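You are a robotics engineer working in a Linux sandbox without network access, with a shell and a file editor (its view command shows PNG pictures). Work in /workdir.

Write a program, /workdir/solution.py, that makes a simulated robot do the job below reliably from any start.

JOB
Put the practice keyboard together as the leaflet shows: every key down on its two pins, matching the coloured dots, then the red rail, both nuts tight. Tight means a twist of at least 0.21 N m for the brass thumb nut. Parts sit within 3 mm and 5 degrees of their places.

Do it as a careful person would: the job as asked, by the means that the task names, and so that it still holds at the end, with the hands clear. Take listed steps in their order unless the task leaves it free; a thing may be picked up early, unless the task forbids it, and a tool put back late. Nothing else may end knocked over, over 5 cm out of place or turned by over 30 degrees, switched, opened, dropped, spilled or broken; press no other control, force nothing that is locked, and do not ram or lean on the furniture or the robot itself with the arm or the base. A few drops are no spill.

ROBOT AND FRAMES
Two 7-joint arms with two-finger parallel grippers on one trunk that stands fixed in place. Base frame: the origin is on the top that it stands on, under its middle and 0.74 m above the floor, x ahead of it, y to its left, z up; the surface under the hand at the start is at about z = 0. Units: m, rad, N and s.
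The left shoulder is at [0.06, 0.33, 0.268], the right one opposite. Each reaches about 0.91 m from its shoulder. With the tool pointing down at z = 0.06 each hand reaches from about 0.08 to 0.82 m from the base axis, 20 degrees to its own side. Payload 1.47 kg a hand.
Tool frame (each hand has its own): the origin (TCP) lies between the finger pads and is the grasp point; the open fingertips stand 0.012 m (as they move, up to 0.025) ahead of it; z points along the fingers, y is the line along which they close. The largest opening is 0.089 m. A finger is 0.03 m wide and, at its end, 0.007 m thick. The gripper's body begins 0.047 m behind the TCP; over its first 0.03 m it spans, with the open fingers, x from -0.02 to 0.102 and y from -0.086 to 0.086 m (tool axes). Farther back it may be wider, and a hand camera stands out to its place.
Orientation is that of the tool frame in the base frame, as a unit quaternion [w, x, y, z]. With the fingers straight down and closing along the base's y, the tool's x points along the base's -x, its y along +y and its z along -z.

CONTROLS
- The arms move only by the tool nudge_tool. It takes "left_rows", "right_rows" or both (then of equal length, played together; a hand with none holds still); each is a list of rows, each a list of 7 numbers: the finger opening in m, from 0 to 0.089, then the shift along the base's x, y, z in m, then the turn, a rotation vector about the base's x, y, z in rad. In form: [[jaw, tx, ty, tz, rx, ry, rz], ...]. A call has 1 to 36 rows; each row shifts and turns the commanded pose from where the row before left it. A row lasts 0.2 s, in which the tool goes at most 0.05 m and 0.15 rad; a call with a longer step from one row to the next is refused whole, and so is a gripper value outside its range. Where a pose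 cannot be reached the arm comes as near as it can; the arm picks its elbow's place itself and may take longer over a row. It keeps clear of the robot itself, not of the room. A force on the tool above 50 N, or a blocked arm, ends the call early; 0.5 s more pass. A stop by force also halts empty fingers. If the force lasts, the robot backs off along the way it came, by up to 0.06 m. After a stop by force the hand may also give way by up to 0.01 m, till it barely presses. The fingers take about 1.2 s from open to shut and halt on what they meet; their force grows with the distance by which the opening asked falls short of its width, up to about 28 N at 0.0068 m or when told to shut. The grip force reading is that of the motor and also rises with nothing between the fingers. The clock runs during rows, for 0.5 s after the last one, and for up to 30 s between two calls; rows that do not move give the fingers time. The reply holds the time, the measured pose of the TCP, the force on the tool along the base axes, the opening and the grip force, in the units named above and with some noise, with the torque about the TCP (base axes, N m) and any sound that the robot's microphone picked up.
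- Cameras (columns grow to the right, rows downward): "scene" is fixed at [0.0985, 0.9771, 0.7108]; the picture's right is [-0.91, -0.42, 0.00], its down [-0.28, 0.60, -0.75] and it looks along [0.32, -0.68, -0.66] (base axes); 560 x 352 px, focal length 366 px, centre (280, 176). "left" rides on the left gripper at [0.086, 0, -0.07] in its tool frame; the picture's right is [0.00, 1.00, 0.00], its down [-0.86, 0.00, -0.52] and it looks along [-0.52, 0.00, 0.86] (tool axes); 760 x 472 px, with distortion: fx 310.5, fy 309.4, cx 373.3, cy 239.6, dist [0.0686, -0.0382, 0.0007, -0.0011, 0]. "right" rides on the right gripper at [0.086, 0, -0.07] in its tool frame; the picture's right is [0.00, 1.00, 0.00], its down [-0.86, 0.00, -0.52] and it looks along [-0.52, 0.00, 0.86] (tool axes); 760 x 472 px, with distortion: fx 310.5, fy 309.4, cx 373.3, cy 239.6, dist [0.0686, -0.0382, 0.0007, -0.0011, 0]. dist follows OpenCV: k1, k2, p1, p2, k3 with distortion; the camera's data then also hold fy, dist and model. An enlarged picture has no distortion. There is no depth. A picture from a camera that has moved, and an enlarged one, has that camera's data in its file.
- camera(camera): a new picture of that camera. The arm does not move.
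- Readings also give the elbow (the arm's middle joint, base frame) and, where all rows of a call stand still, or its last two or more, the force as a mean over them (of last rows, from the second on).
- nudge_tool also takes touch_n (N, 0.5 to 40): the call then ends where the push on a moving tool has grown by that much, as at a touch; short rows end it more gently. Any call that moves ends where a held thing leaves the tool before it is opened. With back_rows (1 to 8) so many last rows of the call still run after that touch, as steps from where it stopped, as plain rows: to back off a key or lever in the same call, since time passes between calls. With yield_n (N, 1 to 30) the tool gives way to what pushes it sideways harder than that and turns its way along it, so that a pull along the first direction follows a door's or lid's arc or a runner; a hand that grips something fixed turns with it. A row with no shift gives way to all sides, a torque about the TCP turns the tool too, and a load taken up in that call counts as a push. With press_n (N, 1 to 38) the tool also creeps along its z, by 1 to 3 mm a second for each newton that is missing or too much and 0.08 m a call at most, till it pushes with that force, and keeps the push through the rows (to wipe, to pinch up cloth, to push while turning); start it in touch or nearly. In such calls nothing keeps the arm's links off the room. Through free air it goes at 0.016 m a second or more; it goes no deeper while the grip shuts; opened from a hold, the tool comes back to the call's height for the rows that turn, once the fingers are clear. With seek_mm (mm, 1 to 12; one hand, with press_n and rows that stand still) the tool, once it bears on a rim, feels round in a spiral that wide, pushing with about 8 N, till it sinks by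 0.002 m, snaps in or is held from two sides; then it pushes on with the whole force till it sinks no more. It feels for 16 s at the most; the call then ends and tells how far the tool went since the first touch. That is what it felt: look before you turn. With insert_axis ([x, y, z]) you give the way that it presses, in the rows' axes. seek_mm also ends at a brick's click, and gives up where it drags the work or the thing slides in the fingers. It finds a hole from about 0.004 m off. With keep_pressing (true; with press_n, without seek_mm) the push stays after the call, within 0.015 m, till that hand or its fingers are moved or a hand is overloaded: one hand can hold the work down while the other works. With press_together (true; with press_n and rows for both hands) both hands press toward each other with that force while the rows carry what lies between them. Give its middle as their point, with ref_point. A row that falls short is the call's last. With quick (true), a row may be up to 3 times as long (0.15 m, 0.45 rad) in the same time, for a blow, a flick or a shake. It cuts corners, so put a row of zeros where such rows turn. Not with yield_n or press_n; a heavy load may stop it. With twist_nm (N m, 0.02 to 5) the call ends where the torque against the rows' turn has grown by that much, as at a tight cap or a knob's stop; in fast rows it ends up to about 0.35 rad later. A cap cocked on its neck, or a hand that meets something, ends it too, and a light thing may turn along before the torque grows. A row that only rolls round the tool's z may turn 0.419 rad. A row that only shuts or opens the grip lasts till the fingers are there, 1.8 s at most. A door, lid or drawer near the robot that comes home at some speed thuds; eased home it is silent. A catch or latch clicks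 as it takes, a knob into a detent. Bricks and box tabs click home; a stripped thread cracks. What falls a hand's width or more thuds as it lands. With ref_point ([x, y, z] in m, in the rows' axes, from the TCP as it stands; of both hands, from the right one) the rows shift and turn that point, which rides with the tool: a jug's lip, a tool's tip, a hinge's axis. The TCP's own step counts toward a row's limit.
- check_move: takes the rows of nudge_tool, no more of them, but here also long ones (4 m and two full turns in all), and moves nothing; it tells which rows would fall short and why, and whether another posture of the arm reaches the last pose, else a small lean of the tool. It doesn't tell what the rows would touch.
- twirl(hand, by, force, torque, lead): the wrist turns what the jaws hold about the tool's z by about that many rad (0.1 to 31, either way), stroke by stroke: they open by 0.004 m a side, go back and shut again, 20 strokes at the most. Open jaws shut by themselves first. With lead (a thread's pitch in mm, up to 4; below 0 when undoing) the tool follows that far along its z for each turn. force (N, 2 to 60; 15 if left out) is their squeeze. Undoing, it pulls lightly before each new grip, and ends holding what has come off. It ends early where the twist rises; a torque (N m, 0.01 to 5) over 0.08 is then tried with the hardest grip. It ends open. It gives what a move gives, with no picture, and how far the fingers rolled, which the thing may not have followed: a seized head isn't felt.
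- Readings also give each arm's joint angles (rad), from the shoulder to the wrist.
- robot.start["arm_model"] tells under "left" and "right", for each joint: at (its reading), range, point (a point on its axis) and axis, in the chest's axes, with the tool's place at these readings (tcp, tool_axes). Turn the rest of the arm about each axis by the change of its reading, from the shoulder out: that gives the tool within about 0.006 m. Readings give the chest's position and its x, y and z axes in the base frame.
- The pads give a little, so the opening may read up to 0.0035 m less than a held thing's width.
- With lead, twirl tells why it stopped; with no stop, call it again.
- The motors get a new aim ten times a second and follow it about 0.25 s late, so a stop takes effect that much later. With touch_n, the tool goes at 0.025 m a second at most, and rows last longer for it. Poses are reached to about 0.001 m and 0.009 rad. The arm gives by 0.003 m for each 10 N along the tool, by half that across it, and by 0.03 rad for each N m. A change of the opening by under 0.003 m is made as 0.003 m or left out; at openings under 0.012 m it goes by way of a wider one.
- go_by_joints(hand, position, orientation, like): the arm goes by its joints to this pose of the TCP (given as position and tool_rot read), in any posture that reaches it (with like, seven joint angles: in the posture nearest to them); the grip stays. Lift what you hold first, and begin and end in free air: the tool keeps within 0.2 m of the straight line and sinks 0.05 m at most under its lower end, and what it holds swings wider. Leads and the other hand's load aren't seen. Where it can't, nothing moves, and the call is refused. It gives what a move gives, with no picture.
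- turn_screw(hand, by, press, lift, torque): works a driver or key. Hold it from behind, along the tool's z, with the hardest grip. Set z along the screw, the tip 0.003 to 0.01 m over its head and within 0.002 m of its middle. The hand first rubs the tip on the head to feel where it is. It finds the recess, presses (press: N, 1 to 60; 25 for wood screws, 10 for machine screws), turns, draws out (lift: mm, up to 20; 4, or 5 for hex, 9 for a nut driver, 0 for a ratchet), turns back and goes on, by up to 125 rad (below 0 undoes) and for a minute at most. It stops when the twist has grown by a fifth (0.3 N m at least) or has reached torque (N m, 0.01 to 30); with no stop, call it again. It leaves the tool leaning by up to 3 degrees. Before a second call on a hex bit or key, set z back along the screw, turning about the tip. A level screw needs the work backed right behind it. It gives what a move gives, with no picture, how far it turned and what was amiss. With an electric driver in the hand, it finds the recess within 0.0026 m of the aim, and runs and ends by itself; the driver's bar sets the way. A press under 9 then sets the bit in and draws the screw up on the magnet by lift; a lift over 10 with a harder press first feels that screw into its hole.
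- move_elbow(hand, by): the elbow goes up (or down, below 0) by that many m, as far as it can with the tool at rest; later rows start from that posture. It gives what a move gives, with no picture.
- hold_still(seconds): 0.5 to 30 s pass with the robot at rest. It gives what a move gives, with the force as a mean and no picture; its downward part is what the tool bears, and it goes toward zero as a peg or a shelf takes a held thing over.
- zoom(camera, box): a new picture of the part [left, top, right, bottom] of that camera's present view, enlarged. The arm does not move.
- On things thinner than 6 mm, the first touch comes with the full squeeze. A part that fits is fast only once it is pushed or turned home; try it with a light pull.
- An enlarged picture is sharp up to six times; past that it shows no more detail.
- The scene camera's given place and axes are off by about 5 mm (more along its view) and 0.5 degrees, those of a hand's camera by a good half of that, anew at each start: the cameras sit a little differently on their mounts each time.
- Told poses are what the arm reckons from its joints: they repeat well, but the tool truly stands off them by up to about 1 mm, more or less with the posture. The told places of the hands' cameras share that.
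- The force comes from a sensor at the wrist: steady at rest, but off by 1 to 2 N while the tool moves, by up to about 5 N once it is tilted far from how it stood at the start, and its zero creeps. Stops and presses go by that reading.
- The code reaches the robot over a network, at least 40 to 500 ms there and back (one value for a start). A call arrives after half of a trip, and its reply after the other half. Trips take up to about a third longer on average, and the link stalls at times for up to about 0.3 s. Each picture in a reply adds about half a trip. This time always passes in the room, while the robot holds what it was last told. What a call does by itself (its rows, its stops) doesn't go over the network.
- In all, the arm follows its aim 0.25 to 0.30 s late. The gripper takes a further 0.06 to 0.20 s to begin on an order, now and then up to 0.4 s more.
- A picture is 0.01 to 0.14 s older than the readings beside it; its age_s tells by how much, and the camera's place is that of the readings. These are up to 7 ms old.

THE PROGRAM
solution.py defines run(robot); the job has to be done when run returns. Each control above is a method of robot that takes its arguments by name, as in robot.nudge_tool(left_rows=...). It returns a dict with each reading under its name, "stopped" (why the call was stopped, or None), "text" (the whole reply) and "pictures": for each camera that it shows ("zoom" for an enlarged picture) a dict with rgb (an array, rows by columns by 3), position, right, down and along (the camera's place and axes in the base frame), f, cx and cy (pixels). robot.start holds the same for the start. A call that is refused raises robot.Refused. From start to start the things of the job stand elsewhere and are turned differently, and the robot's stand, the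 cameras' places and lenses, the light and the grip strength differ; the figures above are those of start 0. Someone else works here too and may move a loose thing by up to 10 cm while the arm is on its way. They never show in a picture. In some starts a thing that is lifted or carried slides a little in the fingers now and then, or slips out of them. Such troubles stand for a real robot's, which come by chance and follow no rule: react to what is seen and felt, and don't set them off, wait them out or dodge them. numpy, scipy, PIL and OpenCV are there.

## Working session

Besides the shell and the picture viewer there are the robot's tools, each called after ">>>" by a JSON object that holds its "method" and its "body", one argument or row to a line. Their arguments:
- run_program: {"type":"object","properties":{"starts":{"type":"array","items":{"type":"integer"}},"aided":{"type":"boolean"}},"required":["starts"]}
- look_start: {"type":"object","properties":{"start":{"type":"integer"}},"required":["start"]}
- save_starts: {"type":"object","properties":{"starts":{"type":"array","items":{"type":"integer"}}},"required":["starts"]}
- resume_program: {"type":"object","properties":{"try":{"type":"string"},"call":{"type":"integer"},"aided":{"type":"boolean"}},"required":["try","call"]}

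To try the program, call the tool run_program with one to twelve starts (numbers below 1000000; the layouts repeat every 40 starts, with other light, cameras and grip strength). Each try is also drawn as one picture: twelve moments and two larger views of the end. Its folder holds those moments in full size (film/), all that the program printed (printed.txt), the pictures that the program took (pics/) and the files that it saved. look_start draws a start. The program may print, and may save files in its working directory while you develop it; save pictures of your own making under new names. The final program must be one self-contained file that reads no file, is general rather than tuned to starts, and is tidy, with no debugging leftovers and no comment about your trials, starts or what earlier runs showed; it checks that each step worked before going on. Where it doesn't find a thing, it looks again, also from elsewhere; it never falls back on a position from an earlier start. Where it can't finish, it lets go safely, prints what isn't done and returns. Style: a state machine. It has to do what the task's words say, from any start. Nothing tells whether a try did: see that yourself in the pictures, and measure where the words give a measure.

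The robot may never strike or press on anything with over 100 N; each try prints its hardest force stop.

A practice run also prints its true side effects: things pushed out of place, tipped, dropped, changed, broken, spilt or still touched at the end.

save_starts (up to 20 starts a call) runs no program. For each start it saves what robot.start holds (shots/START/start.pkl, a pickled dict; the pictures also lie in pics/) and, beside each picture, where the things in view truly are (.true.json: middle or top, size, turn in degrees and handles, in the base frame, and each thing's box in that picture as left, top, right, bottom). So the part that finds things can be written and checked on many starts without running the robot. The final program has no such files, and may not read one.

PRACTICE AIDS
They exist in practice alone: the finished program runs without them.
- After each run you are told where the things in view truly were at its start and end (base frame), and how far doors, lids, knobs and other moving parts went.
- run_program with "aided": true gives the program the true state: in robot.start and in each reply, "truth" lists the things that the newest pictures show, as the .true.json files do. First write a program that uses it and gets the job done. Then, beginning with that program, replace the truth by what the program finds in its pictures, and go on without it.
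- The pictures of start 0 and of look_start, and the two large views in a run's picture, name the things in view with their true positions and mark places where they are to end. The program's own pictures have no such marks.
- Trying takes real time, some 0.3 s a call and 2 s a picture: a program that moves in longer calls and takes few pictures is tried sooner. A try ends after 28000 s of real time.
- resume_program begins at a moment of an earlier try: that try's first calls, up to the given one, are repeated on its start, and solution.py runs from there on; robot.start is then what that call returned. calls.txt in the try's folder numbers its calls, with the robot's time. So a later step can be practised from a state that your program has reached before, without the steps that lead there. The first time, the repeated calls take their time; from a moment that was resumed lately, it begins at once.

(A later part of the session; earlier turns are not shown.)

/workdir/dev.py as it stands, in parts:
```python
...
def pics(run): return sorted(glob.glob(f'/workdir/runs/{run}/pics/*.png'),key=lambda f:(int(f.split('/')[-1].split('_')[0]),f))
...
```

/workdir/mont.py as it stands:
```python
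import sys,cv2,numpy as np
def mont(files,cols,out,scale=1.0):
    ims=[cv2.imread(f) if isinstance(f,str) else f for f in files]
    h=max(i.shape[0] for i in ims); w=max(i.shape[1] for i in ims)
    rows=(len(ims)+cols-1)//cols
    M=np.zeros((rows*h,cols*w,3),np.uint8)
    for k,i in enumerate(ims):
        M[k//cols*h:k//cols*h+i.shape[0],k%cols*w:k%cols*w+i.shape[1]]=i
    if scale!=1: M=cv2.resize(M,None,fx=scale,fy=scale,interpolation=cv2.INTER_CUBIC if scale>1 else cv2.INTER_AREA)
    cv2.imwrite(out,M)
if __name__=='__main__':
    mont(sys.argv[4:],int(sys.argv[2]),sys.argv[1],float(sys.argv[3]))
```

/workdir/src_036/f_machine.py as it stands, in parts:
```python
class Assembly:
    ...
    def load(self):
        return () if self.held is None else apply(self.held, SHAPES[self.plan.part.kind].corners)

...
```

```bash
cd /workdir; for s in 40 65 70; do echo == $s; grep -v '~ check' runs/036_start$s/log.txt | grep -B12 -A6 -m1 REFUSED | cut -c1-200; done; echo; echo 'carry states with unwinding in all runs:'; for d in runs/036_start*; do grep -v '~ check' $d/log.txt | awk -v d=$d '/^[a-z]/{st=$0} /~ joints/{ if (st ~ /^carry/) print d, st, $0}' | cut -c1-200; done
```

```text
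== 40
    p63 fit A [1.0 -0.2 0.3 | -0 -2 1] sh 0.99 e 1.00 n 119 col 0.81
    off [1.02 0.34] 0.0 0.6 CHOOSE
choose call 188 t 360.8 white key A right elbow z 0.4309 [ 0.6  0.8  0.4  1.   0.1  1.5 -2.2]
    plan B left cost 0.65 open 0.0192 w 0.0122 along 0.038 roll 0 q 0 left 0  [341. 522.  37.] [-24.   0.   0.] 
locate call 191 t 370.4 white key B left elbow z 0.5119 [ 0.2 -0.7 -0.8  2.  -0.5  1.7 -2.3]
    p64 detect B [307.4 539.1 -0.3 | -0 -1 -428] 1.00 145 0.97
    plan B left cost 0.65 open 0.0192 w 0.0122 along 0.038 roll 0 q 0 left 0  [342. 523.  37.] [-25.  -0.  -0.] 
grasp call 193 t 377.8 white key B left elbow z 0.562 [-1.  -0.3  0.4  2.5 -0.2  1.1  2.2]
      ~ joints [ 0.4 -0.6 -0.1  2.2 -0.1  1.6  1.9]
    p65 fit B [-0.6 0.2 -0.1 | -0 1 -1] sh 1.00 e 1.00 n 90 col 0.68
    F [-0.5  0.   0.5] [-0.04 -0.13  0.  ] w 0.012 held [0.0 0.0 0.0 | 0 0 0]  CARRY
carry call 201 t 398.1 white key B left elbow z 0.561 [-0.  -0.  -0.6  2.7  0.   0.4  2.1]
      ! REFUSED go_by_joints it found no way there; nothing moved
recover call 207 t 415.4 white key B left elbow z 0.4989 [ 2.5  0.8 -2.6  2.2  0.4  1.7 -3.1]
      ! REFUSED go_by_joints it found no way there; nothing moved
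recover call 212 t 420.6 white key B left elbow z 0.499 [ 2.4  0.8 -2.6  2.2  0.4  1.7 -3.1]
      ! REFUSED go_by_joints it found no way there; nothing moved
recover call 217 t 425.7 white key B left elbow z 0.4969 [ 2.4  0.8 -2.6  2.2  0.4  1.7 -3.1]
      ! REFUSED go_by_joints it found no way there; nothing moved
== 65
    p62 fit frame [-0.1 -0.4 0.1 | 0 -0 -3] sh 0.81 e 0.73 n 264 col 0.94
    p62 fit E [1.0 0.1 -0.4 | 0 2 -1] sh 0.97 e 1.00 n 114 col 0.81
    off [1.01 0.2 ] -0.6 -0.2 CHOOSE
choose call 201 t 374.5 white key E right elbow z 0.559 [ 0.5  0.  -0.2  2.1  0.1  1.3 -2.9]
    plan F right cost 0.52 open 0.0192 w 0.0122 along 0.038 roll 0 q 0 left 0  [ 453. -486.   37.] [-6. -0. -0.] 
locate call 201 t 374.5 white key F right elbow z 0.559 [ 0.5  0.  -0.2  2.1  0.1  1.3 -2.9]
    p63 detect F [415.2 -482.7 0.1 | -0 -0 -99] 1.00 145 0.97
    plan F right cost 0.52 open 0.0192 w 0.0122 along 0.038 roll 0 q 0 left 0  [ 453. -486.   37.] [-6. -0.  0.] 
grasp call 203 t 377.6 white key F right elbow z 0.5581 [ 0.1  0.1 -0.5  2.1  0.1  1.3 -3. ]
    p64 fit F [-0.1 0.2 0.1 | 0 -1 -1] sh 0.97 e 0.75 n 88 col 0.68
    F [0.1 0.4 0.9] [-0.07 -0.18  0.01] w 0.0119 held [0.0 0.0 0.0 | 0 0 0]  CARRY
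carry call 208 t 391.5 white key F right elbow z 0.4871 [-1.6  0.7  1.2  2.3 -0.9  0.8 -2.8]
      ! REFUSED go_by_joints it found no way there; nothing moved
recover call 213 t 399.0 white key F right elbow z 0.5009 [-1.9  0.8  2.6  2.2 -0.4  1.7 -2.1]
      ! REFUSED go_by_joints it found no way there; nothing moved
recover call 218 t 403.1 white key F right elbow z 0.5 [-1.9  0.8  2.6  2.2 -0.4  1.7 -2. ]
      ! REFUSED go_by_joints it found no way there; nothing moved
recover call 223 t 407.2 white key F right elbow z 0.5011 [-1.9  0.8  2.6  2.2 -0.4  1.7 -2.1]
      ! REFUSED go_by_joints it found no way there; nothing moved
== 70
    p105 fit frame [-0.1 -0.0 -0.1 | 0 -0 -0] sh 0.77 e 0.60 n 127 col 0.94
    p105 fit black [0.6 -0.1 -0.3 | -0 -0 0] sh 0.97 e 1.00 n 74 col 0.81
    off [0.63 0.14] -0.3 -0.3 CHOOSE
choose call 351 t 782.2 black key 3 right elbow z 0.545 [ 0.6  0.2 -0.2  1.9  0.2  1.4 -2.8]
    plan black right cost 0.58 open 0.0188 w 0.0118 along 0.021 roll 0 q 0 left 0  [ 418. -353.   37.] [ 5. -0. -0.] 
locate call 351 t 782.2 black key 4 right elbow z 0.545 [ 0.6  0.2 -0.2  1.9  0.2  1.4 -2.8]
    p106 detect black [397.0 -353.8 0.1 | -0 -0 79] 0.84 103 0.97 ; [368.8 -355.9 0.0 | 0 0 75] 0.56 103 0.29
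    plan black right cost 0.58 open 0.0188 w 0.0118 along 0.021 roll 0 q 0 left 0  [ 418. -352.   37.] [ 5. -0. -0.] 
grasp call 353 t 786.3 black key 4 right elbow z 0.5639 [ 0.4 -0.2 -0.6  2.3  0.   1.2 -2.8]
    p107 fit black [0.4 -0.3 0.0 | 0 -0 4] sh 0.98 e 1.00 n 90 col 0.98
    F [ 0.3  0.  -0.1] [ 0.03 -0.11  0.01] w 0.0117 held [0.0 0.0 0.0 | 0 0 0]  CARRY
carry call 358 t 800.8 black key 4 right elbow z 0.5481 [ 1.6 -0.3 -1.8  2.6 -0.5  0.5 -2.9]
      ! REFUSED go_by_joints it found no way there; nothing moved
recover call 363 t 810.0 black key 4 right elbow z 0.4961 [ 2.4  0.8 -2.6  2.2  0.4  1.7 -2.9]
      ! REFUSED go_by_joints it found no way there; nothing moved
recover call 368 t 816.1 black key 4 right elbow z 0.4979 [ 2.4  0.8 -2.6  2.2  0.4  1.7 -2.9]
      ! REFUSED go_by_joints it found no way there; nothing moved
recover call 373 t 822.3 black key 4 right elbow z 0.4971 [ 2.4  0.8 -2.6  2.2  0.4  1.7 -2.9]
      ! REFUSED go_by_joints it found no way there; nothing moved

carry states with unwinding in all runs:
runs/036_start62 carry call 69 t 132.0 white key C right elbow z 0.53 [ 1.9 -0.4 -2.   2.5 -0.7  0.6 -2.7]       ~ joints [ 0.5 -0.6 -0.2  2.2 -0.1  1.6 -2.3]
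runs/036_start63 carry call 135 t 274.4 white key F right elbow z 0.526 [ 1.3 -0.5 -1.7  2.6 -0.9  0.6 -2.8]       ~ joints [ 0.6 -0.6 -0.2  2.2 -0.1  1.6 -2.3]
runs/036_start63 carry call 342 t 688.7 black key 4 right elbow z 0.519 [ 1.6 -0.5 -1.8  2.5 -0.8  0.7 -2.8]       ~ joints [ 0.6 -0.6 -0.2  2.2 -0.1  1.6 -2.3]
runs/036_start67 carry call 244 t 455.6 white key top C left elbow z 0.521 [ 1.6 -0.5 -1.9  2.5 -0.8  0.7 -2.8]       ~ joints [ 0.6 -0.6 -0.2  2.2 -0.1  1.6 -2.3]
runs/036_start68 carry call 69 t 133.1 white key C right elbow z 0.5038 [ 1.9 -0.6 -1.8  2.5 -0.9  0.7 -2.4]       ~ joints [ 0.5 -0.6 -0.1  2.2 -0.1  1.6 -2.2]
runs/036_start68 carry call 235 t 451.4 white key B left elbow z 0.516 [ 1.6 -0.5 -1.8  2.5 -0.9  0.7 -2.8]       ~ joints [ 0.5 -0.6 -0.2  2.2 -0.1  1.6 -2.3]
runs/036_start68 carry call 369 t 747.8 black key 2 left elbow z 0.45 [ 1.3 -0.9 -1.7  2.4 -1.1  1.  -2.9]       ~ joints [ 0.6 -0.6 -0.2  2.2 -0.1  1.6 -2.4]
runs/036_start68 carry call 418 t 885.6 black key 2 left elbow z 0.5239 [ 1.3 -0.6 -1.3  2.8 -1.   0.7 -1.8]       ~ joints [ 0.6 -0.6 -0.2  2.2 -0.1  1.6 -2.4]
runs/036_start70 carry call 95 t 222.8 white key C right elbow z 0.4849 [ 1.8 -0.7 -1.8  2.4 -1.   0.8 -2.3]       ~ joints [ 0.5 -0.6 -0.1  2.2 -0.1  1.6 -2.2]
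runs/036_start70 carry call 165 t 373.2 white key F right elbow z 0.521 [ 1.7 -0.5 -1.9  2.5 -0.8  0.7 -2.7]       ~ joints [ 0.5 -0.6 -0.2  2.2 -0.1  1.6 -2.3]
runs/036_start70 carry call 313 t 703.0 black key 2 left elbow z 0.538 [ 1.6 -0.4 -1.8  2.6 -0.7  0.6 -2.8]       ~ joints [ 0.6 -0.6 -0.2  2.2 -0.1  1.6 -2.4]
runs/036_start71 carry call 138 t 272.8 white key F right elbow z 0.535 [ 1.7 -0.4 -1.9  2.5 -0.7  0.6 -2.8]       ~ joints [ 0.5 -0.6 -0.2  2.2 -0.1  1.6 -2.3]
runs/036_start71 carry call 315 t 658.1 black key 2 left elbow z 0.5389 [ 1.7 -0.3 -1.8  2.6 -0.7  0.6 -2.7]       ~ joints [ 0.6 -0.6 -0.2  2.2 -0.1  1.6 -2.4]
```

```bash
cd /workdir; cat src/a_base.py; python3 - <<'E'
import pickle,numpy as np
s=pickle.load(open('shots/0/start.pkl','rb'))
np.set_printoptions(suppress=True,precision=3,linewidth=200)
for h in('left','right'):
    m=s['arm_model'][h]
    for k,v in m.items(): print(h,k,np.array(v))
print([k for k in s['arm_model']])
E
```

```text
"""Assembles the practice keyboard: white keys, black keys, stop rail, thumb nuts.

Parts are located by fitting their outlines to the hand cameras' pictures. Each
one is measured again in the fingers, in the same picture as the frame, before
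it is lowered on its pins. `Assembly` at the end of the file is the state machine.
"""
import itertools
from collections import Counter
from contextlib import suppress
from dataclasses import dataclass
from enum import Enum, auto
from functools import lru_cache

import cv2
import numpy as np
from scipy import ndimage
from scipy.optimize import least_squares
from scipy.spatial.transform import Rotation

MM = 1e-3


# ---------------------------------------------------------------- poses

def pose(position=(0, 0, 0), yaw=0.0, pitch=0.0, roll=0.0):
    """A 4x4 transform from a position and turns about z, then y, then x."""
    out = np.eye(4)
    out[:3, :3] = Rotation.from_euler("ZYX", [yaw, pitch, roll]).as_matrix()
    out[:3, 3] = position
    return out


def twists(sixes):
    """4x4 transforms from rows of a shift and a rotation vector."""
    out = np.tile(np.eye(4), (len(sixes), 1, 1))
    out[:, :3, :3] = Rotation.from_rotvec(sixes[:, 3:6]).as_matrix()
    out[:, :3, 3] = sixes[:, :3]
    return out


def twist(six):
    return twists(np.array([six], float))[0]


def inverse(transform):
    out = np.eye(4)
    out[:3, :3] = transform[:3, :3].T
    out[:3, 3] = -transform[:3, :3].T @ transform[:3, 3]
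    return out


def apply(transform, points):
    return np.asarray(points, float) @ transform[:3, :3].T + transform[:3, 3]


def heading(transform):
    """The direction of a pose's x axis, seen from above."""
    return float(np.arctan2(transform[1, 0], transform[0, 0]))


def raised(transform, height):
    return pose((0, 0, height)) @ transform


def flat(transform):
    return pose((*transform[:2, 3], 0), heading(transform))


def apart(a, b):
    """The distance of two poses, seen from above."""
    return np.linalg.norm(a[:2, 3] - b[:2, 3])


def wrap(angle):
    return (angle + np.pi) % (2 * np.pi) - np.pi


def unit(vectors):
    return vectors / np.maximum(np.linalg.norm(vectors, axis=-1, keepdims=True), 1e-12)


# A "hand" pose is the tool's pose with x and z reversed: z points up the fingers,
# x from the camera's side to the far side, and the fingers close along y.
TOOL_TO_HAND = np.diag([-1.0, 1.0, -1.0, 1.0])


def fingertip(opening):
    """How far the fingertips stand below the TCP at this opening."""
    return float(np.interp(opening, [0, 0.02, 0.036, 0.06, 0.089], [0.025, 0.025, 0.0245, 0.021, 0.012]))

left at [ 1.298 -0.59  -1.005  2.192 -0.506  1.327 -2.63 ]
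left range [[-3.054  3.054]
 [-2.025  2.059]
 [-3.054  3.054]
 [-0.052  3.159]
 [-3.054  3.054]
 [-1.658  3.107]
 [-3.054  3.054]]
left point [[0.06  0.33  0.   ]
 [0.06  0.33  0.   ]
 [0.016 0.487 0.243]
 [0.065 0.476 0.259]
 [0.388 0.338 0.242]
 [0.388 0.338 0.242]
 [0.454 0.301 0.145]]
left axis [[ 0.     0.    -1.   ]
 [ 0.963  0.27   0.   ]
 [ 0.15  -0.536 -0.831]
 [ 0.327  0.82  -0.47 ]
 [-0.846  0.475  0.241]
 [ 0.49   0.872  0.001]
 [-0.001 -0.     1.   ]]
left slides [False False False False False False False]
left tcp [ 0.454  0.301 -0.004]
left tool_axes [[-1.    -0.    -0.001]
 [-0.     1.     0.   ]
 [ 0.001  0.    -1.   ]]
right at [ 1.5   -0.428 -0.912  2.093 -0.345  1.332 -2.421]
right range [[-3.054  3.054]
 [-2.025  2.059]
 [-3.054  3.054]
 [-0.052  3.159]
 [-3.054  3.054]
 [-1.658  3.107]
 [-3.054  3.054]]
right point [[ 0.06  -0.33   0.   ]
 [ 0.06  -0.33   0.   ]
 [ 0.051 -0.451  0.267]
 [ 0.095 -0.425  0.28 ]
 [ 0.376 -0.214  0.271]
 [ 0.376 -0.214  0.271]
 [ 0.433 -0.164  0.174]]
right axis [[ 0.     0.     1.   ]
 [-0.998  0.07   0.   ]
 [-0.029 -0.414  0.91 ]
 [-0.56   0.761  0.328]
 [ 0.732  0.639 -0.234]
 [-0.658  0.753 -0.   ]
 [ 0.003  0.002 -1.   ]]
right slides [False False False False False False False]
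right tcp [ 0.434 -0.164  0.024]
right tool_axes [[-1.     0.003 -0.002]
 [ 0.003  1.     0.002]
 [ 0.003  0.002 -1.   ]]
['left', 'right']
```

```bash
cd /workdir; cat > t37.py <<'E'
import pickle,numpy as np
from scipy.spatial.transform import Rotation as R
from scipy.optimize import least_squares
np.set_printoptions(suppress=True,precision=3,linewidth=200)
s=pickle.load(open('shots/0/start.pkl','rb'))
def fk(h,q,all=False):
    m=s['arm_model'][h]; T=np.eye(4); pts=[]
    for p,a,q0,qi in zip(m['point'],m['axis'],m['at'],q):
        p=np.array(p); pts.append(T[:3,:3]@p+T[:3,3]); M=np.eye(4); M[:3,:3]=R.from_rotvec(np.array(a)/np.linalg.norm(a)*(qi-q0)).as_matrix(); M[:3,3]=p-M[:3,:3]@p; T=T@M
    E=np.eye(4); E[:3,:3]=np.array(m['tool_axes']).T; E[:3,3]=m['tcp']; O=T@E; O[:3,3]+=s['chest position']
    return (O,np.array(pts)+s['chest position']) if all else O
if __name__=='__main__':
    for h,a,b in (('left',[2.4,0.8,-2.6,2.2,0.4,1.7,-3.1],[.6,-.6,-.2,2.2,-.1,1.6,-2.6]),('right',[-1.9,.8,2.6,2.2,-.4,1.7,-2.1],[.6,-.6,-.2,2.2,-.1,1.6,-2.3]),('left',[-1,-.3,.4,2.5,-.2,1.1,2.2],[.4,-.6,-.1,2.2,-.1,1.6,1.9])):
        a,b=np.array(a),np.array(b)
        for t in np.linspace(0,1,7): print(fk(h,a+(b-a)*t)[:3,3],fk(h,a+(b-a)*t)[:3,2])
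        print()
    for q2,q4 in ((0,1.9),(0,1.7),(0,1.5),(-.2,1.9),(-.3,2.0)):
        O=fk('left',[.5,q2,-.2,q4,0,3.2-q4-q2,-2.4]); print(q2,q4,O[:3,3],O[:3,2])
E
python3 t37.py
```

```text
[0.338 0.279 0.356] [-0.034 -0.031 -0.999]
[0.349 0.298 0.261] [-0.374  0.036 -0.927]
[0.338 0.295 0.198] [-0.589  0.021 -0.808]
[0.328 0.274 0.18 ] [-0.661 -0.009 -0.75 ]
[0.331 0.25  0.206] [-0.599 -0.036 -0.8  ]
[0.338 0.239 0.27 ] [-0.396 -0.046 -0.917]
[0.333 0.241 0.351] [-0.066  0.017 -0.998]

[ 0.328 -0.241  0.356] [-0.015 -0.044 -0.999]
[ 0.328 -0.209  0.25 ] [-0.344 -0.192 -0.919]
[ 0.316 -0.214  0.184] [-0.482 -0.381 -0.789]
[ 0.322 -0.233  0.176] [-0.469 -0.496 -0.731]
[ 0.337 -0.242  0.22 ] [-0.354 -0.498 -0.792]
[ 0.341 -0.239  0.291] [-0.183 -0.346 -0.92 ]
[ 0.333 -0.241  0.351] [-0.066 -0.017 -0.998]

[0.295 0.556 0.169] [-0.304  0.137 -0.943]
[0.33  0.515 0.202] [-0.256  0.175 -0.951]
[0.355 0.467 0.235] [-0.199  0.193 -0.961]
[0.369 0.415 0.267] [-0.142  0.189 -0.972]
[0.37  0.363 0.298] [-0.092  0.162 -0.982]
[0.359 0.313 0.328] [-0.057  0.118 -0.991]
[0.339 0.27  0.355] [-0.044  0.06  -0.997]

0 1.9 [0.502 0.193 0.273] [-0.056  0.017 -0.998]
0 1.7 [0.503 0.193 0.343] [-0.056  0.017 -0.998]
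0 1.5 [0.49  0.197 0.412] [-0.056  0.017 -0.998]
-0.2 1.9 [0.447 0.212 0.346] [-0.071 -0.019 -0.997]
-0.3 2.0 [0.419 0.22  0.343] [-0.079 -0.036 -0.996]
```

View /workdir/start0/pics/000_scene.png

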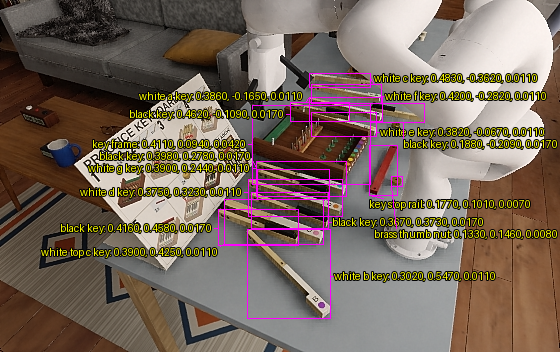

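```bash
cd /workdir; grep -v '~ check' runs/036_start68/log.txt | grep -n 'thumb nut' | cut -c1-140 | head -30; grep -v '~ check' runs/036_start68/log.txt | sed -n '/choose call .* red rail/,$p' | sed -n '20,110p' | cut -c1-220
```

```text
467:locate call 551 t 1160.0 thumb nut 1 right elbow z 0.565 [ 0.3 -0.2  0.3  2.5  0.6  0.7 -1.4]
470:grasp call 554 t 1166.0 thumb nut 1 right elbow z 0.531 [ 0.7  0.3  0.6  1.9  0.1  1.1 -1.9]
473:carry call 559 t 1179.2 thumb nut 1 right elbow z 0.5029 [ 0.9  0.5  0.5  2.1 -0.4  0.7 -1.5]
475:recover call 561 t 1182.2 thumb nut 1 right elbow z 0.549 [ 0.6  0.2  0.5  2.   0.1  0.9 -1.5]
476:choose call 564 t 1186.1 thumb nut 1 right elbow z 0.5521 [ 0.6  0.1  0.5  2.   0.1  1.  -1.5]
477:hunt call 564 t 1186.1 thumb nut 1 right elbow z 0.5521 [ 0.6  0.1  0.5  2.   0.1  1.  -1.5]
485:choose call 581 t 1218.1 thumb nut 1 right elbow z 0.497 [ 0.3  0.6  1.3  1.8 -0.7  1.2 -2.6]
488:recover call 584 t 1230.3 thumb nut 1 right elbow z 0.497 [ 0.3  0.6  1.3  1.8 -0.7  1.2 -2.6]
494:choose call 590 t 1242.6 thumb nut 1 right elbow z 0.533 [ 0.6 -0.6 -0.2  2.2 -0.1  1.6 -2.5]
496:locate call 632 t 1247.0 thumb nut 1 right elbow z 0.52 [ 0.1 -0.7 -0.7  2.  -0.4  1.6 -2.4]
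499:grasp call 635 t 1259.1 thumb nut 1 right elbow z 0.5129 [ 0.5 -0.7  0.6  2.6  0.3  1.4 -0.4]
501:shift call 639 t 1272.3 thumb nut 1 right elbow z 0.5509 [ 0.6 -0.4  0.7  3.1  0.3  1.  -0.3]
505:choose call 646 t 1286.5 thumb nut 1 right elbow z 0.5362 [0.1 0.3 0.2 2.2 0.1 1.2 0.3]
507:locate call 691 t 1295.8 thumb nut 1 left elbow z 0.5269 [ 0.  -0.6 -0.7  2.  -0.4  1.6 -2.4]
510:grasp call 694 t 1315.0 thumb nut 1 left elbow z 0.5261 [ 0.5  0.4  0.5  1.9 -0.1  0.6 -0.4]
513:carry call 699 t 1330.9 thumb nut 1 left elbow z 0.4521 [ 0.7  0.7  0.5  1.7 -0.4  0.8 -0.7]
518:lower call 702 t 1334.9 thumb nut 1 left elbow z 0.5639 [ 0.  -0.3  0.3  2.5  0.6  0.8 -1.6]
522:tighten call 706 t 1340.3 thumb nut 1 left elbow z 0.5251 [ 0.1  0.4  0.4  2.  -0.2  0.8 -1. ]
527:release call 786 t 1563.0 thumb nut 1 left elbow z 0.5239 [ 0.1  0.4  0.4  2.  -0.2  0.8 -1.1]
528:inspect call 788 t 1565.8 thumb nut 1 left elbow z 0.5342 [ 0.1  0.3  0.4  2.  -0.2  0.9 -1.1]
533:choose call 790 t 1567.3 thumb nut 1 left elbow z 0.564 [ 0.  -0.2  0.5  2.5  0.7  0.8 -1.5]
534:survey call 873 t 1575.2 thumb nut 2 left elbow z 0.5509 [-0.5 -0.5 -0.4  2.  -0.2  1.5 -2.7]
537:choose call 894 t 1619.9 thumb nut 2 right elbow z 0.5579 [ 0.1 -0.3 -0.8  1.8  0.   1.7 -2.3]
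539:locate call 896 t 1625.9 thumb nut 2 left elbow z 0.5491 [-0.4 -0.5 -0.4  2.  -0.2  1.6 -2.6]
542:choose call 900 t 1640.0 thumb nut 2 left elbow z 0.52 [ 0.8  0.4 -0.6  1.2 -0.   1.8  2.2]
543:hunt call 900 t 1640.0 thumb nut 2 left elbow z 0.52 [ 0.8  0.4 -0.6  1.2 -0.   1.8  2.2]
546:choose call 908 t 1664.8 thumb nut 2 left elbow z 0.5451 [ 0.6  0.2 -0.3  1.7  0.2  1.4 -2.3]
547:survey call 908 t 1664.8 thumb nut 2 left elbow z 0.5451 [ 0.6  0.2 -0.3  1.7  0.2  1.4 -2.3]
551:choose call 930 t 1701.8 thumb nut 2 right elbow z 0.5621 [ 0.3 -0.2 -1.   1.7  0.1  1.7 -2.4]
552:hunt call 930 t 1701.8 thumb nut 2 right elbow z 0.5621 [ 0.3 -0.2 -1.   1.7  0.1  1.7 -2.4]
    missing {} astray ['nut']
choose call 581 t 1218.1 thumb nut 1 right elbow z 0.497 [ 0.3  0.6  1.3  1.8 -0.7  1.2 -2.6]
      ! 584 nudge_tool  ['right hand out of reach, approached as far as the arm can: row 1 (row 1: the arm would meet the other arm; short by 0.045 m and 0.0 rad)'] [0.18 0.19 0.18]
      ~ miss right [-2.3 -0.3 -91.5 | -3 -0 0] [ 1.4 -0.5  1.1]
recover call 584 t 1230.3 thumb nut 1 right elbow z 0.497 [ 0.3  0.6  1.3  1.8 -0.7  1.2 -2.6]
      ! 587 nudge_tool  ['right hand out of reach, approached as far as the arm can: row 1 (row 1: the arm would meet the other arm; short by 0.015 m and 0.0 rad)'] [0.18 0.19 0.18]
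      ~ miss right [-0.8 0.2 -30.1 | -1 -0 1] [ 1.2 -0.3  1.4]
      ! 588 nudge_tool  ['right hand out of reach, approached as far as the arm can: row 1 (row 1: the arm would meet the other arm; short by 0.046 m and 0.0 rad)'] [0.18 0.19 0.18]
      ~ miss right [-2.4 0.4 -91.7 | 3 0 -0] [ 1.1 -0.8  1.4]
      ~ joints [ 0.6 -0.6 -0.2  2.2 -0.1  1.6 -2.5]
choose call 590 t 1242.6 thumb nut 1 right elbow z 0.533 [ 0.6 -0.6 -0.2  2.2 -0.1  1.6 -2.5]
    plan nut right cost 1.93 open 0.0394 w 0.0274 along 0.000 roll 0 q 0 left 0  [ 106. -236.   31.] [-113.  -30.    0.] SHIFT
locate call 632 t 1247.0 thumb nut 1 right elbow z 0.52 [ 0.1 -0.7 -0.7  2.  -0.4  1.6 -2.4]
    p155 detect nut [103.0 -243.2 -0.0 | 0 -0 0] 0.95 44 0.97
    plan nut right cost 1.95 open 0.0394 w 0.0274 along 0.000 roll 0 q 0 left 0  [ 106. -236.   31.] [-112.  -30.    0.] SHIFT
grasp call 635 t 1259.1 thumb nut 1 right elbow z 0.5129 [ 0.5 -0.7  0.6  2.6  0.3  1.4 -0.4]
    F [1.1 0.3 1.5] [ 0.1   0.08 -0.05] w 0.0265 held [0.0 0.0 0.0 | 0 0 0]  SHIFT
shift call 639 t 1272.3 thumb nut 1 right elbow z 0.5509 [ 0.6 -0.4  0.7  3.1  0.3  1.  -0.3]
    p156 search nut [-0.7 0.1 0.4 | -0 2 0] sh 0.94 e 0.92 n 33 col 0.04
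      ! 644 nudge_tool stopped in row 28 (right hand): the force on the tool changed by as much as was asked [] [ 0.37 -0.19  0.03]
    F [1.6 0.2 1.1] [-0.02  0.14  0.01] w 0.032 held   CHOOSE
choose call 646 t 1286.5 thumb nut 1 right elbow z 0.5362 [0.1 0.3 0.2 2.2 0.1 1.2 0.3]
    plan nut left cost 0.62 open 0.0394 w 0.0274 along 0.000 roll 0 q 0 left 0  [ 360. -190.   30.] [65.  0.  0.] 
locate call 691 t 1295.8 thumb nut 1 left elbow z 0.5269 [ 0.  -0.6 -0.7  2.  -0.4  1.6 -2.4]
    p157 detect nut [360.4 -189.6 0.0 | 0 -0 -0] 0.91 44 0.98
    plan nut left cost 0.63 open 0.0394 w 0.0274 along 0.000 roll 0 q 0 left 0  [ 360. -190.   30.] [67. -0. -0.] 
grasp call 694 t 1315.0 thumb nut 1 left elbow z 0.5261 [ 0.5  0.4  0.5  1.9 -0.1  0.6 -0.4]
    p158 fit nut [-0.4 0.7 -0.0 | -0 -0 0] sh 0.95 e 0.90 n 44 col 0.96
    F [ 1.3 -0.3  0.2] [0.02 0.14 0.  ] w 0.0267 held [0.0 0.0 0.0 | 0 0 0]  CARRY
carry call 699 t 1330.9 thumb nut 1 left elbow z 0.4521 [ 0.7  0.7  0.5  1.7 -0.4  0.8 -0.7]
    p159 search nut [0.3 0.5 0.4 | -0 3 0] sh 0.97 e 1.00 n 32 col 0.98
    p159 search dots [1.0 0.9 -0.0 | 0 -0 4] sh 1.00 e 1.00 n 63 col 0.47
    p159 fit frame [0.0 0.1 -0.0 | 0 -0 0] sh 0.94 e 0.90 n 67 col 0.47
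    F [ 1.3 -0.3 -0.8] [ 0.02  0.13 -0.08] w 0.0267 held [0.3 0.5 0.4 | -0 3 0]  LOWER
lower call 702 t 1334.9 thumb nut 1 left elbow z 0.5639 [ 0.  -0.3  0.3  2.5  0.6  0.8 -1.6]
    p160 search nut [-0.3 0.2 -0.0 | -0 -4 -0] sh 1.00 e 1.00 n 32 col 0.98
    p161 search nut [0.2 -0.0 -0.3 | -0 -3 -0] sh 0.97 e 1.00 n 33 col 0.98
    F [0.1 0.4 1.9] [0.04 0.17 0.  ] w 0.0267 held [0.2 0.7 0.1 | -0 -3 -0] short 0.4 TIGHTEN
tighten call 706 t 1340.3 thumb nut 1 left elbow z 0.5251 [ 0.1  0.4  0.4  2.  -0.2  0.8 -1. ]
      ! 782 nudge_tool stopped in row 16 (left hand): the torque grew by the amount asked [] [0.53 0.09 0.1 ]
      ! 786 nudge_tool stopped in row 4 (left hand): the torque grew by the amount asked [] [0.53 0.08 0.1 ]
    F [ 2.9 -0.4  0.4] [ 0.04  0.12 -0.26] w 0.0267 held   RELEASE
    pushes 7 3 3 2 2 2 3 2 4 4 4 2 2 3 1 1 1 1 2 3
release call 786 t 1563.0 thumb nut 1 left elbow z 0.5239 [ 0.1  0.4  0.4  2.  -0.2  0.8 -1.1]
inspect call 788 t 1565.8 thumb nut 1 left elbow z 0.5342 [ 0.1  0.3  0.4  2.  -0.2  0.9 -1.1]
    p162 search dots [-0.2 -0.1 0.2 | -0 0 -1] sh 0.91 e 0.92 n 100 col 0.94
    p162 fit frame [0.0 -0.1 0.1 | -0 0 -1] sh 0.87 e 0.88 n 104 col 0.94
    p162 fit nut [-1.5 0.3 -0.0 | -1 -11 -0] sh 0.91 e 0.90 n 44 col 0.78
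    off [1.65 0.29] -0.2 0.1 CHOOSE
choose call 790 t 1567.3 thumb nut 1 left elbow z 0.564 [ 0.  -0.2  0.5  2.5  0.7  0.8 -1.5]
survey call 873 t 1575.2 thumb nut 2 left elbow z 0.5509 [-0.5 -0.5 -0.4  2.  -0.2  1.5 -2.7]
    nut 0.574 0.157 0 0.80 0.97
    missing {} astray []
choose call 894 t 1619.9 thumb nut 2 right elbow z 0.5579 [ 0.1 -0.3 -0.8  1.8  0.   1.7 -2.3]
    plan nut left cost 1.99 open 0.0394 w 0.0274 along 0.000 roll 0 q 0 left 0  [572. 152.  32.] [-113.   30.    0.] SHIFT
locate call 896 t 1625.9 thumb nut 2 left elbow z 0.5491 [-0.4 -0.5 -0.4  2.  -0.2  1.6 -2.6]
    p173 detect nut 
    p174 detect nut 
choose call 900 t 1640.0 thumb nut 2 left elbow z 0.52 [ 0.8  0.4 -0.6  1.2 -0.   1.8  2.2]
hunt call 900 t 1640.0 thumb nut 2 left elbow z 0.52 [ 0.8  0.4 -0.6  1.2 -0.   1.8  2.2]
    p178 anyhow nut [437.  49.  34.] az -96 tilt 10 0.94 2
    missing {'nut': 1} astray []
choose call 908 t 1664.8 thumb nut 2 left elbow z 0.5451 [ 0.6  0.2 -0.3  1.7  0.2  1.4 -2.3]
survey call 908 t 1664.8 thumb nut 2 left elbow z 0.5451 [ 0.6  0.2 -0.3  1.7  0.2  1.4 -2.3]
    p188 anyhow nut [ 99. 258.   9.] az 155 tilt 17 0.79 89
    
    missing {'nut': 1} astray []
choose call 930 t 1701.8 thumb nut 2 right elbow z 0.5621 [ 0.3 -0.2 -1.   1.7  0.1  1.7 -2.4]
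hunt call 930 t 1701.8 thumb nut 2 right elbow z 0.5621 [ 0.3 -0.2 -1.   1.7  0.1  1.7 -2.4]
      ! 932 nudge_tool  ['right hand out of reach, approached as far as the arm can: row 3 (row 3: the arm would meet the other arm; short by 0.034 m and 0.017 rad)'] [0.13 0.17 0.3 ]
      ~ miss right [143.8 -95.1 -1.9 | -6 11 -98] [ 0.7 -0.3  1. ]
      ! 934 nudge_tool  ['right hand out of reach, approached as far as the arm can: row 1 (row 1: the arm would meet the other arm; short by 0.039 m and 0.052 rad)'] [0.13 0.17 0.3 ]
      ~ miss right [182.7 -93.6 -5.1 | 24 11 303] [ 0.9 -0.2  1.1]
    p192 anyhow nut [ 97. 260.  11.] az 144 tilt 158 0.87 202
      ~ joints [ 0.4 -0.6 -0.1  2.2 -0.1  1.6  1.6]
      ! 947 nudge_tool  ['right hand out of reach, approached as far as the arm can: row 34 (row 34: the arm would meet the other arm; short by 0.012 m and 0.017 rad)'] [0.18 0.2  0.19]
      ~ miss right [161.5 -95.2 -37.0 | 0 157 1] [ 0.5 -0.4  1.5]
      ! 949 nudge_tool  ['right hand out of reach, approached as far as the arm can: row 1 (row 1: the arm would meet the other arm; short by 0.04 m and 0.035 rad)'] [0.18 0.2  0.19]
      ~ miss right [172.6 -90.0 -39.2 | 18 159 120] [ 0.5 -0.5  1.2]
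    p196 anyhow nut [ 97. 261.  10.] az 170 tilt 166 0.83 384
    missing {} astray ['nut']
choose call 950 t 1762.0 thumb nut 2 right elbow z 0.528 [ 0.5  0.4  0.9  1.8 -0.4  1.1 -2.1]
      ~ joints [ 0.5 -0.6 -0.2  2.2 -0.1  1.6 -2.3]
survey call 1035 t 1786.8 thumb nut 2 left elbow z 0.5321 [-0.  -0.6 -0.7  2.  -0.4  1.6 -2.5]
    nut 0.568 0.153 0 0.81 0.97
    missing {} astray []
choose call 1056 t 1830.9 thumb nut 2 right elbow z 0.552 [ 0.4 -0.4 -0.9  1.8 -0.   1.7 -2.1]
    plan nut left cost 2.06 open 0.0394 w 0.0274 along 0.000 roll 0 q 0 left 0  [567. 150.  34.] [-113.   30.    0.] SHIFT
locate call 1058 t 1836.6 thumb nut 2 left elbow z 0.5251 [ 0.1 -0.7 -0.7  2.  -0.4  1.6 -2.4]
    p207 detect nut 
    p208 detect nut 
```

```bash
cd /workdir; grep -v '~ check' runs/036_start68/log.txt | sed -n '464,485p' | cut -c1-220; python3 - <<'E'
from t14 import *
from mont import mont
P=pics('036_start68')
import cv2
mont([cv2.imread(P[i]) if isinstance(P[i],str) else None for i in (189,190,193,194)],2,'v/a.png',0.8)
print(P[189])
E
grep '~ check' runs/036_start68/log.txt | tail -85 | sed 's/[0-9.]\+/N/g' | sort | uniq -c | sort -rn | head
```

```text
    off [0.79 0.1 ] -0.4 1.0 CHOOSE
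choose call 550 t 1160.0 red rail right elbow z 0.565 [ 0.3 -0.2  0.3  2.5  0.6  0.7 -1.4]
    plan nut right cost 0.66 open 0.0394 w 0.0274 along 0.000 roll 0 q 0 left 0  [172. 171.  30.] [-0.  0. -0.] 
locate call 551 t 1160.0 thumb nut 1 right elbow z 0.565 [ 0.3 -0.2  0.3  2.5  0.6  0.7 -1.4]
    p145 detect nut [172.1 170.9 0.0 | 0 -0 -0] 1.00 44 0.93
    plan nut right cost 0.66 open 0.0394 w 0.0274 along 0.000 roll 0 q 0 left 0  [172. 171.  30.] [-0. -0.  0.] 
grasp call 554 t 1166.0 thumb nut 1 right elbow z 0.531 [ 0.7  0.3  0.6  1.9  0.1  1.1 -1.9]
    p146 fit nut [0.7 -0.4 -0.0 | 0 0 0] sh 0.80 e 0.85 n 44 col 0.93
    F [ 1.  -0.6  1.4] [ 0.11  0.21 -0.01] w 0.028 held [0.0 0.0 0.0 | 0 0 0]  CARRY
carry call 559 t 1179.2 thumb nut 1 right elbow z 0.5029 [ 0.9  0.5  0.5  2.1 -0.4  0.7 -1.5]
      ! 561 nudge_tool stopped in row 5 (right hand): the held thing left the tool ['heard: thud'] [0.26 0.13 0.17]
recover call 561 t 1182.2 thumb nut 1 right elbow z 0.549 [ 0.6  0.2  0.5  2.   0.1  0.9 -1.5]
choose call 564 t 1186.1 thumb nut 1 right elbow z 0.5521 [ 0.6  0.1  0.5  2.   0.1  1.  -1.5]
hunt call 564 t 1186.1 thumb nut 1 right elbow z 0.5521 [ 0.6  0.1  0.5  2.   0.1  1.  -1.5]
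    p150 anyhow nut [ 96. 261.   9.] az 34 tilt 170 0.79 137
      ! 578 nudge_tool  ['right hand out of reach, approached as far as the arm can: row 2 (row 2: the arm would meet the other arm; short by 0.038 m and 0.017 rad)'] [0.18 0.19 0.18]
      ~ miss right [45.7 -104.8 -3.6 | -4 50 1] [ 1.3 -0.5  1.2]
      ! 580 nudge_tool  ['right hand out of reach, approached as far as the arm can: row 1 (row 1: the arm would meet the other arm; short by 0.04 m and 0.14 rad)'] [0.18 0.19 0.18]
      ~ miss right [160.2 -104.1 -51.2 | 79 191 640] [ 1.4 -0.4  1.4]
    p154 anyhow nut [ 96. 261.   9.] az -53 tilt 170 0.80 312
    missing {} astray ['nut']
choose call 581 t 1218.1 thumb nut 1 right elbow z 0.497 [ 0.3  0.6  1.3  1.8 -0.7  1.2 -2.6]
/workdir/runs/036_start68/pics/998_right.png
     21       ~ check right hand would fall short: row N, N, N, N (row N: the arm would meet the other arm; short by N m and N rad; no clear posture reaches the last pose from her
     12       ~ check right hand would fall short: row N, N, N, N (row N: the arm would meet the other arm; short by N m and N rad; no clear posture reaches the last pose from here;
     12       ~ check right hand would fall short: row N, N, N, N (row N: joint N at its end (N is at the shoulder); short by N m and N rad; no clear posture reaches the last pose f
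     10       ~ check right hand would fall short: row N, N, N, N (row N: joint N, N at its end (N is at the shoulder); short by N m and N rad; no clear posture reaches the last p
      6       ~ check right hand would fall short: row N, N, N, N (row N: the arm would meet the other arm; short by N m and N rad; no clear posture reaches the last pose from here)
      4       ~ check right hand would fall short: row N, N, N, N (row N: the arm would meet the other arm; short by N m and N rad; no clear posture reaches the last pose from here; 
      4       ~ check right hand would fall short: row N, N, N (row N: the arm would meet the other arm; short by N m and N rad; no clear posture reaches the last pose from here; i
      4       ~ check left hand would fall short: row N (row N: the arm would meet the robot's body; short by N m and N rad; no clear posture reaches the last pose from here; it does wit
      4       ~ check left hand would fall short: row N (row N: the arm would meet the robot's body; short by N m and N rad; another posture of the arm reaches the last pose)
      2       ~ check right hand would fall short: row N, N, N, N, N (row N: joint N, N at its end (N is at the shoulder); short by N m and N rad; no clear posture reaches the la
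```

```bash
cd /workdir; grep -n "def pics" -A3 t*.py | head; ls runs/036_start68/pics | grep png | sort -n | awk 'NR>=146 && NR<=158' | tr '\n' ' '; python3 - <<'E'
from mont import mont
import cv2,glob,os
P=sorted(glob.glob('runs/036_start68/pics/*.png'),key=lambda f:int(os.path.basename(f).split('_')[0]))
mont([cv2.imread(P[i]) for i in (147,149,151,152)],2,'v/a.png',0.9)
E
```

```text
611_right.png 615_right.png 624_right.png 626_right.png 628_right.png 630_right.png 632_right.png 634_right.png 637_right.png 640_right.png 693_right.png 702_right.png 753_left.png 
```

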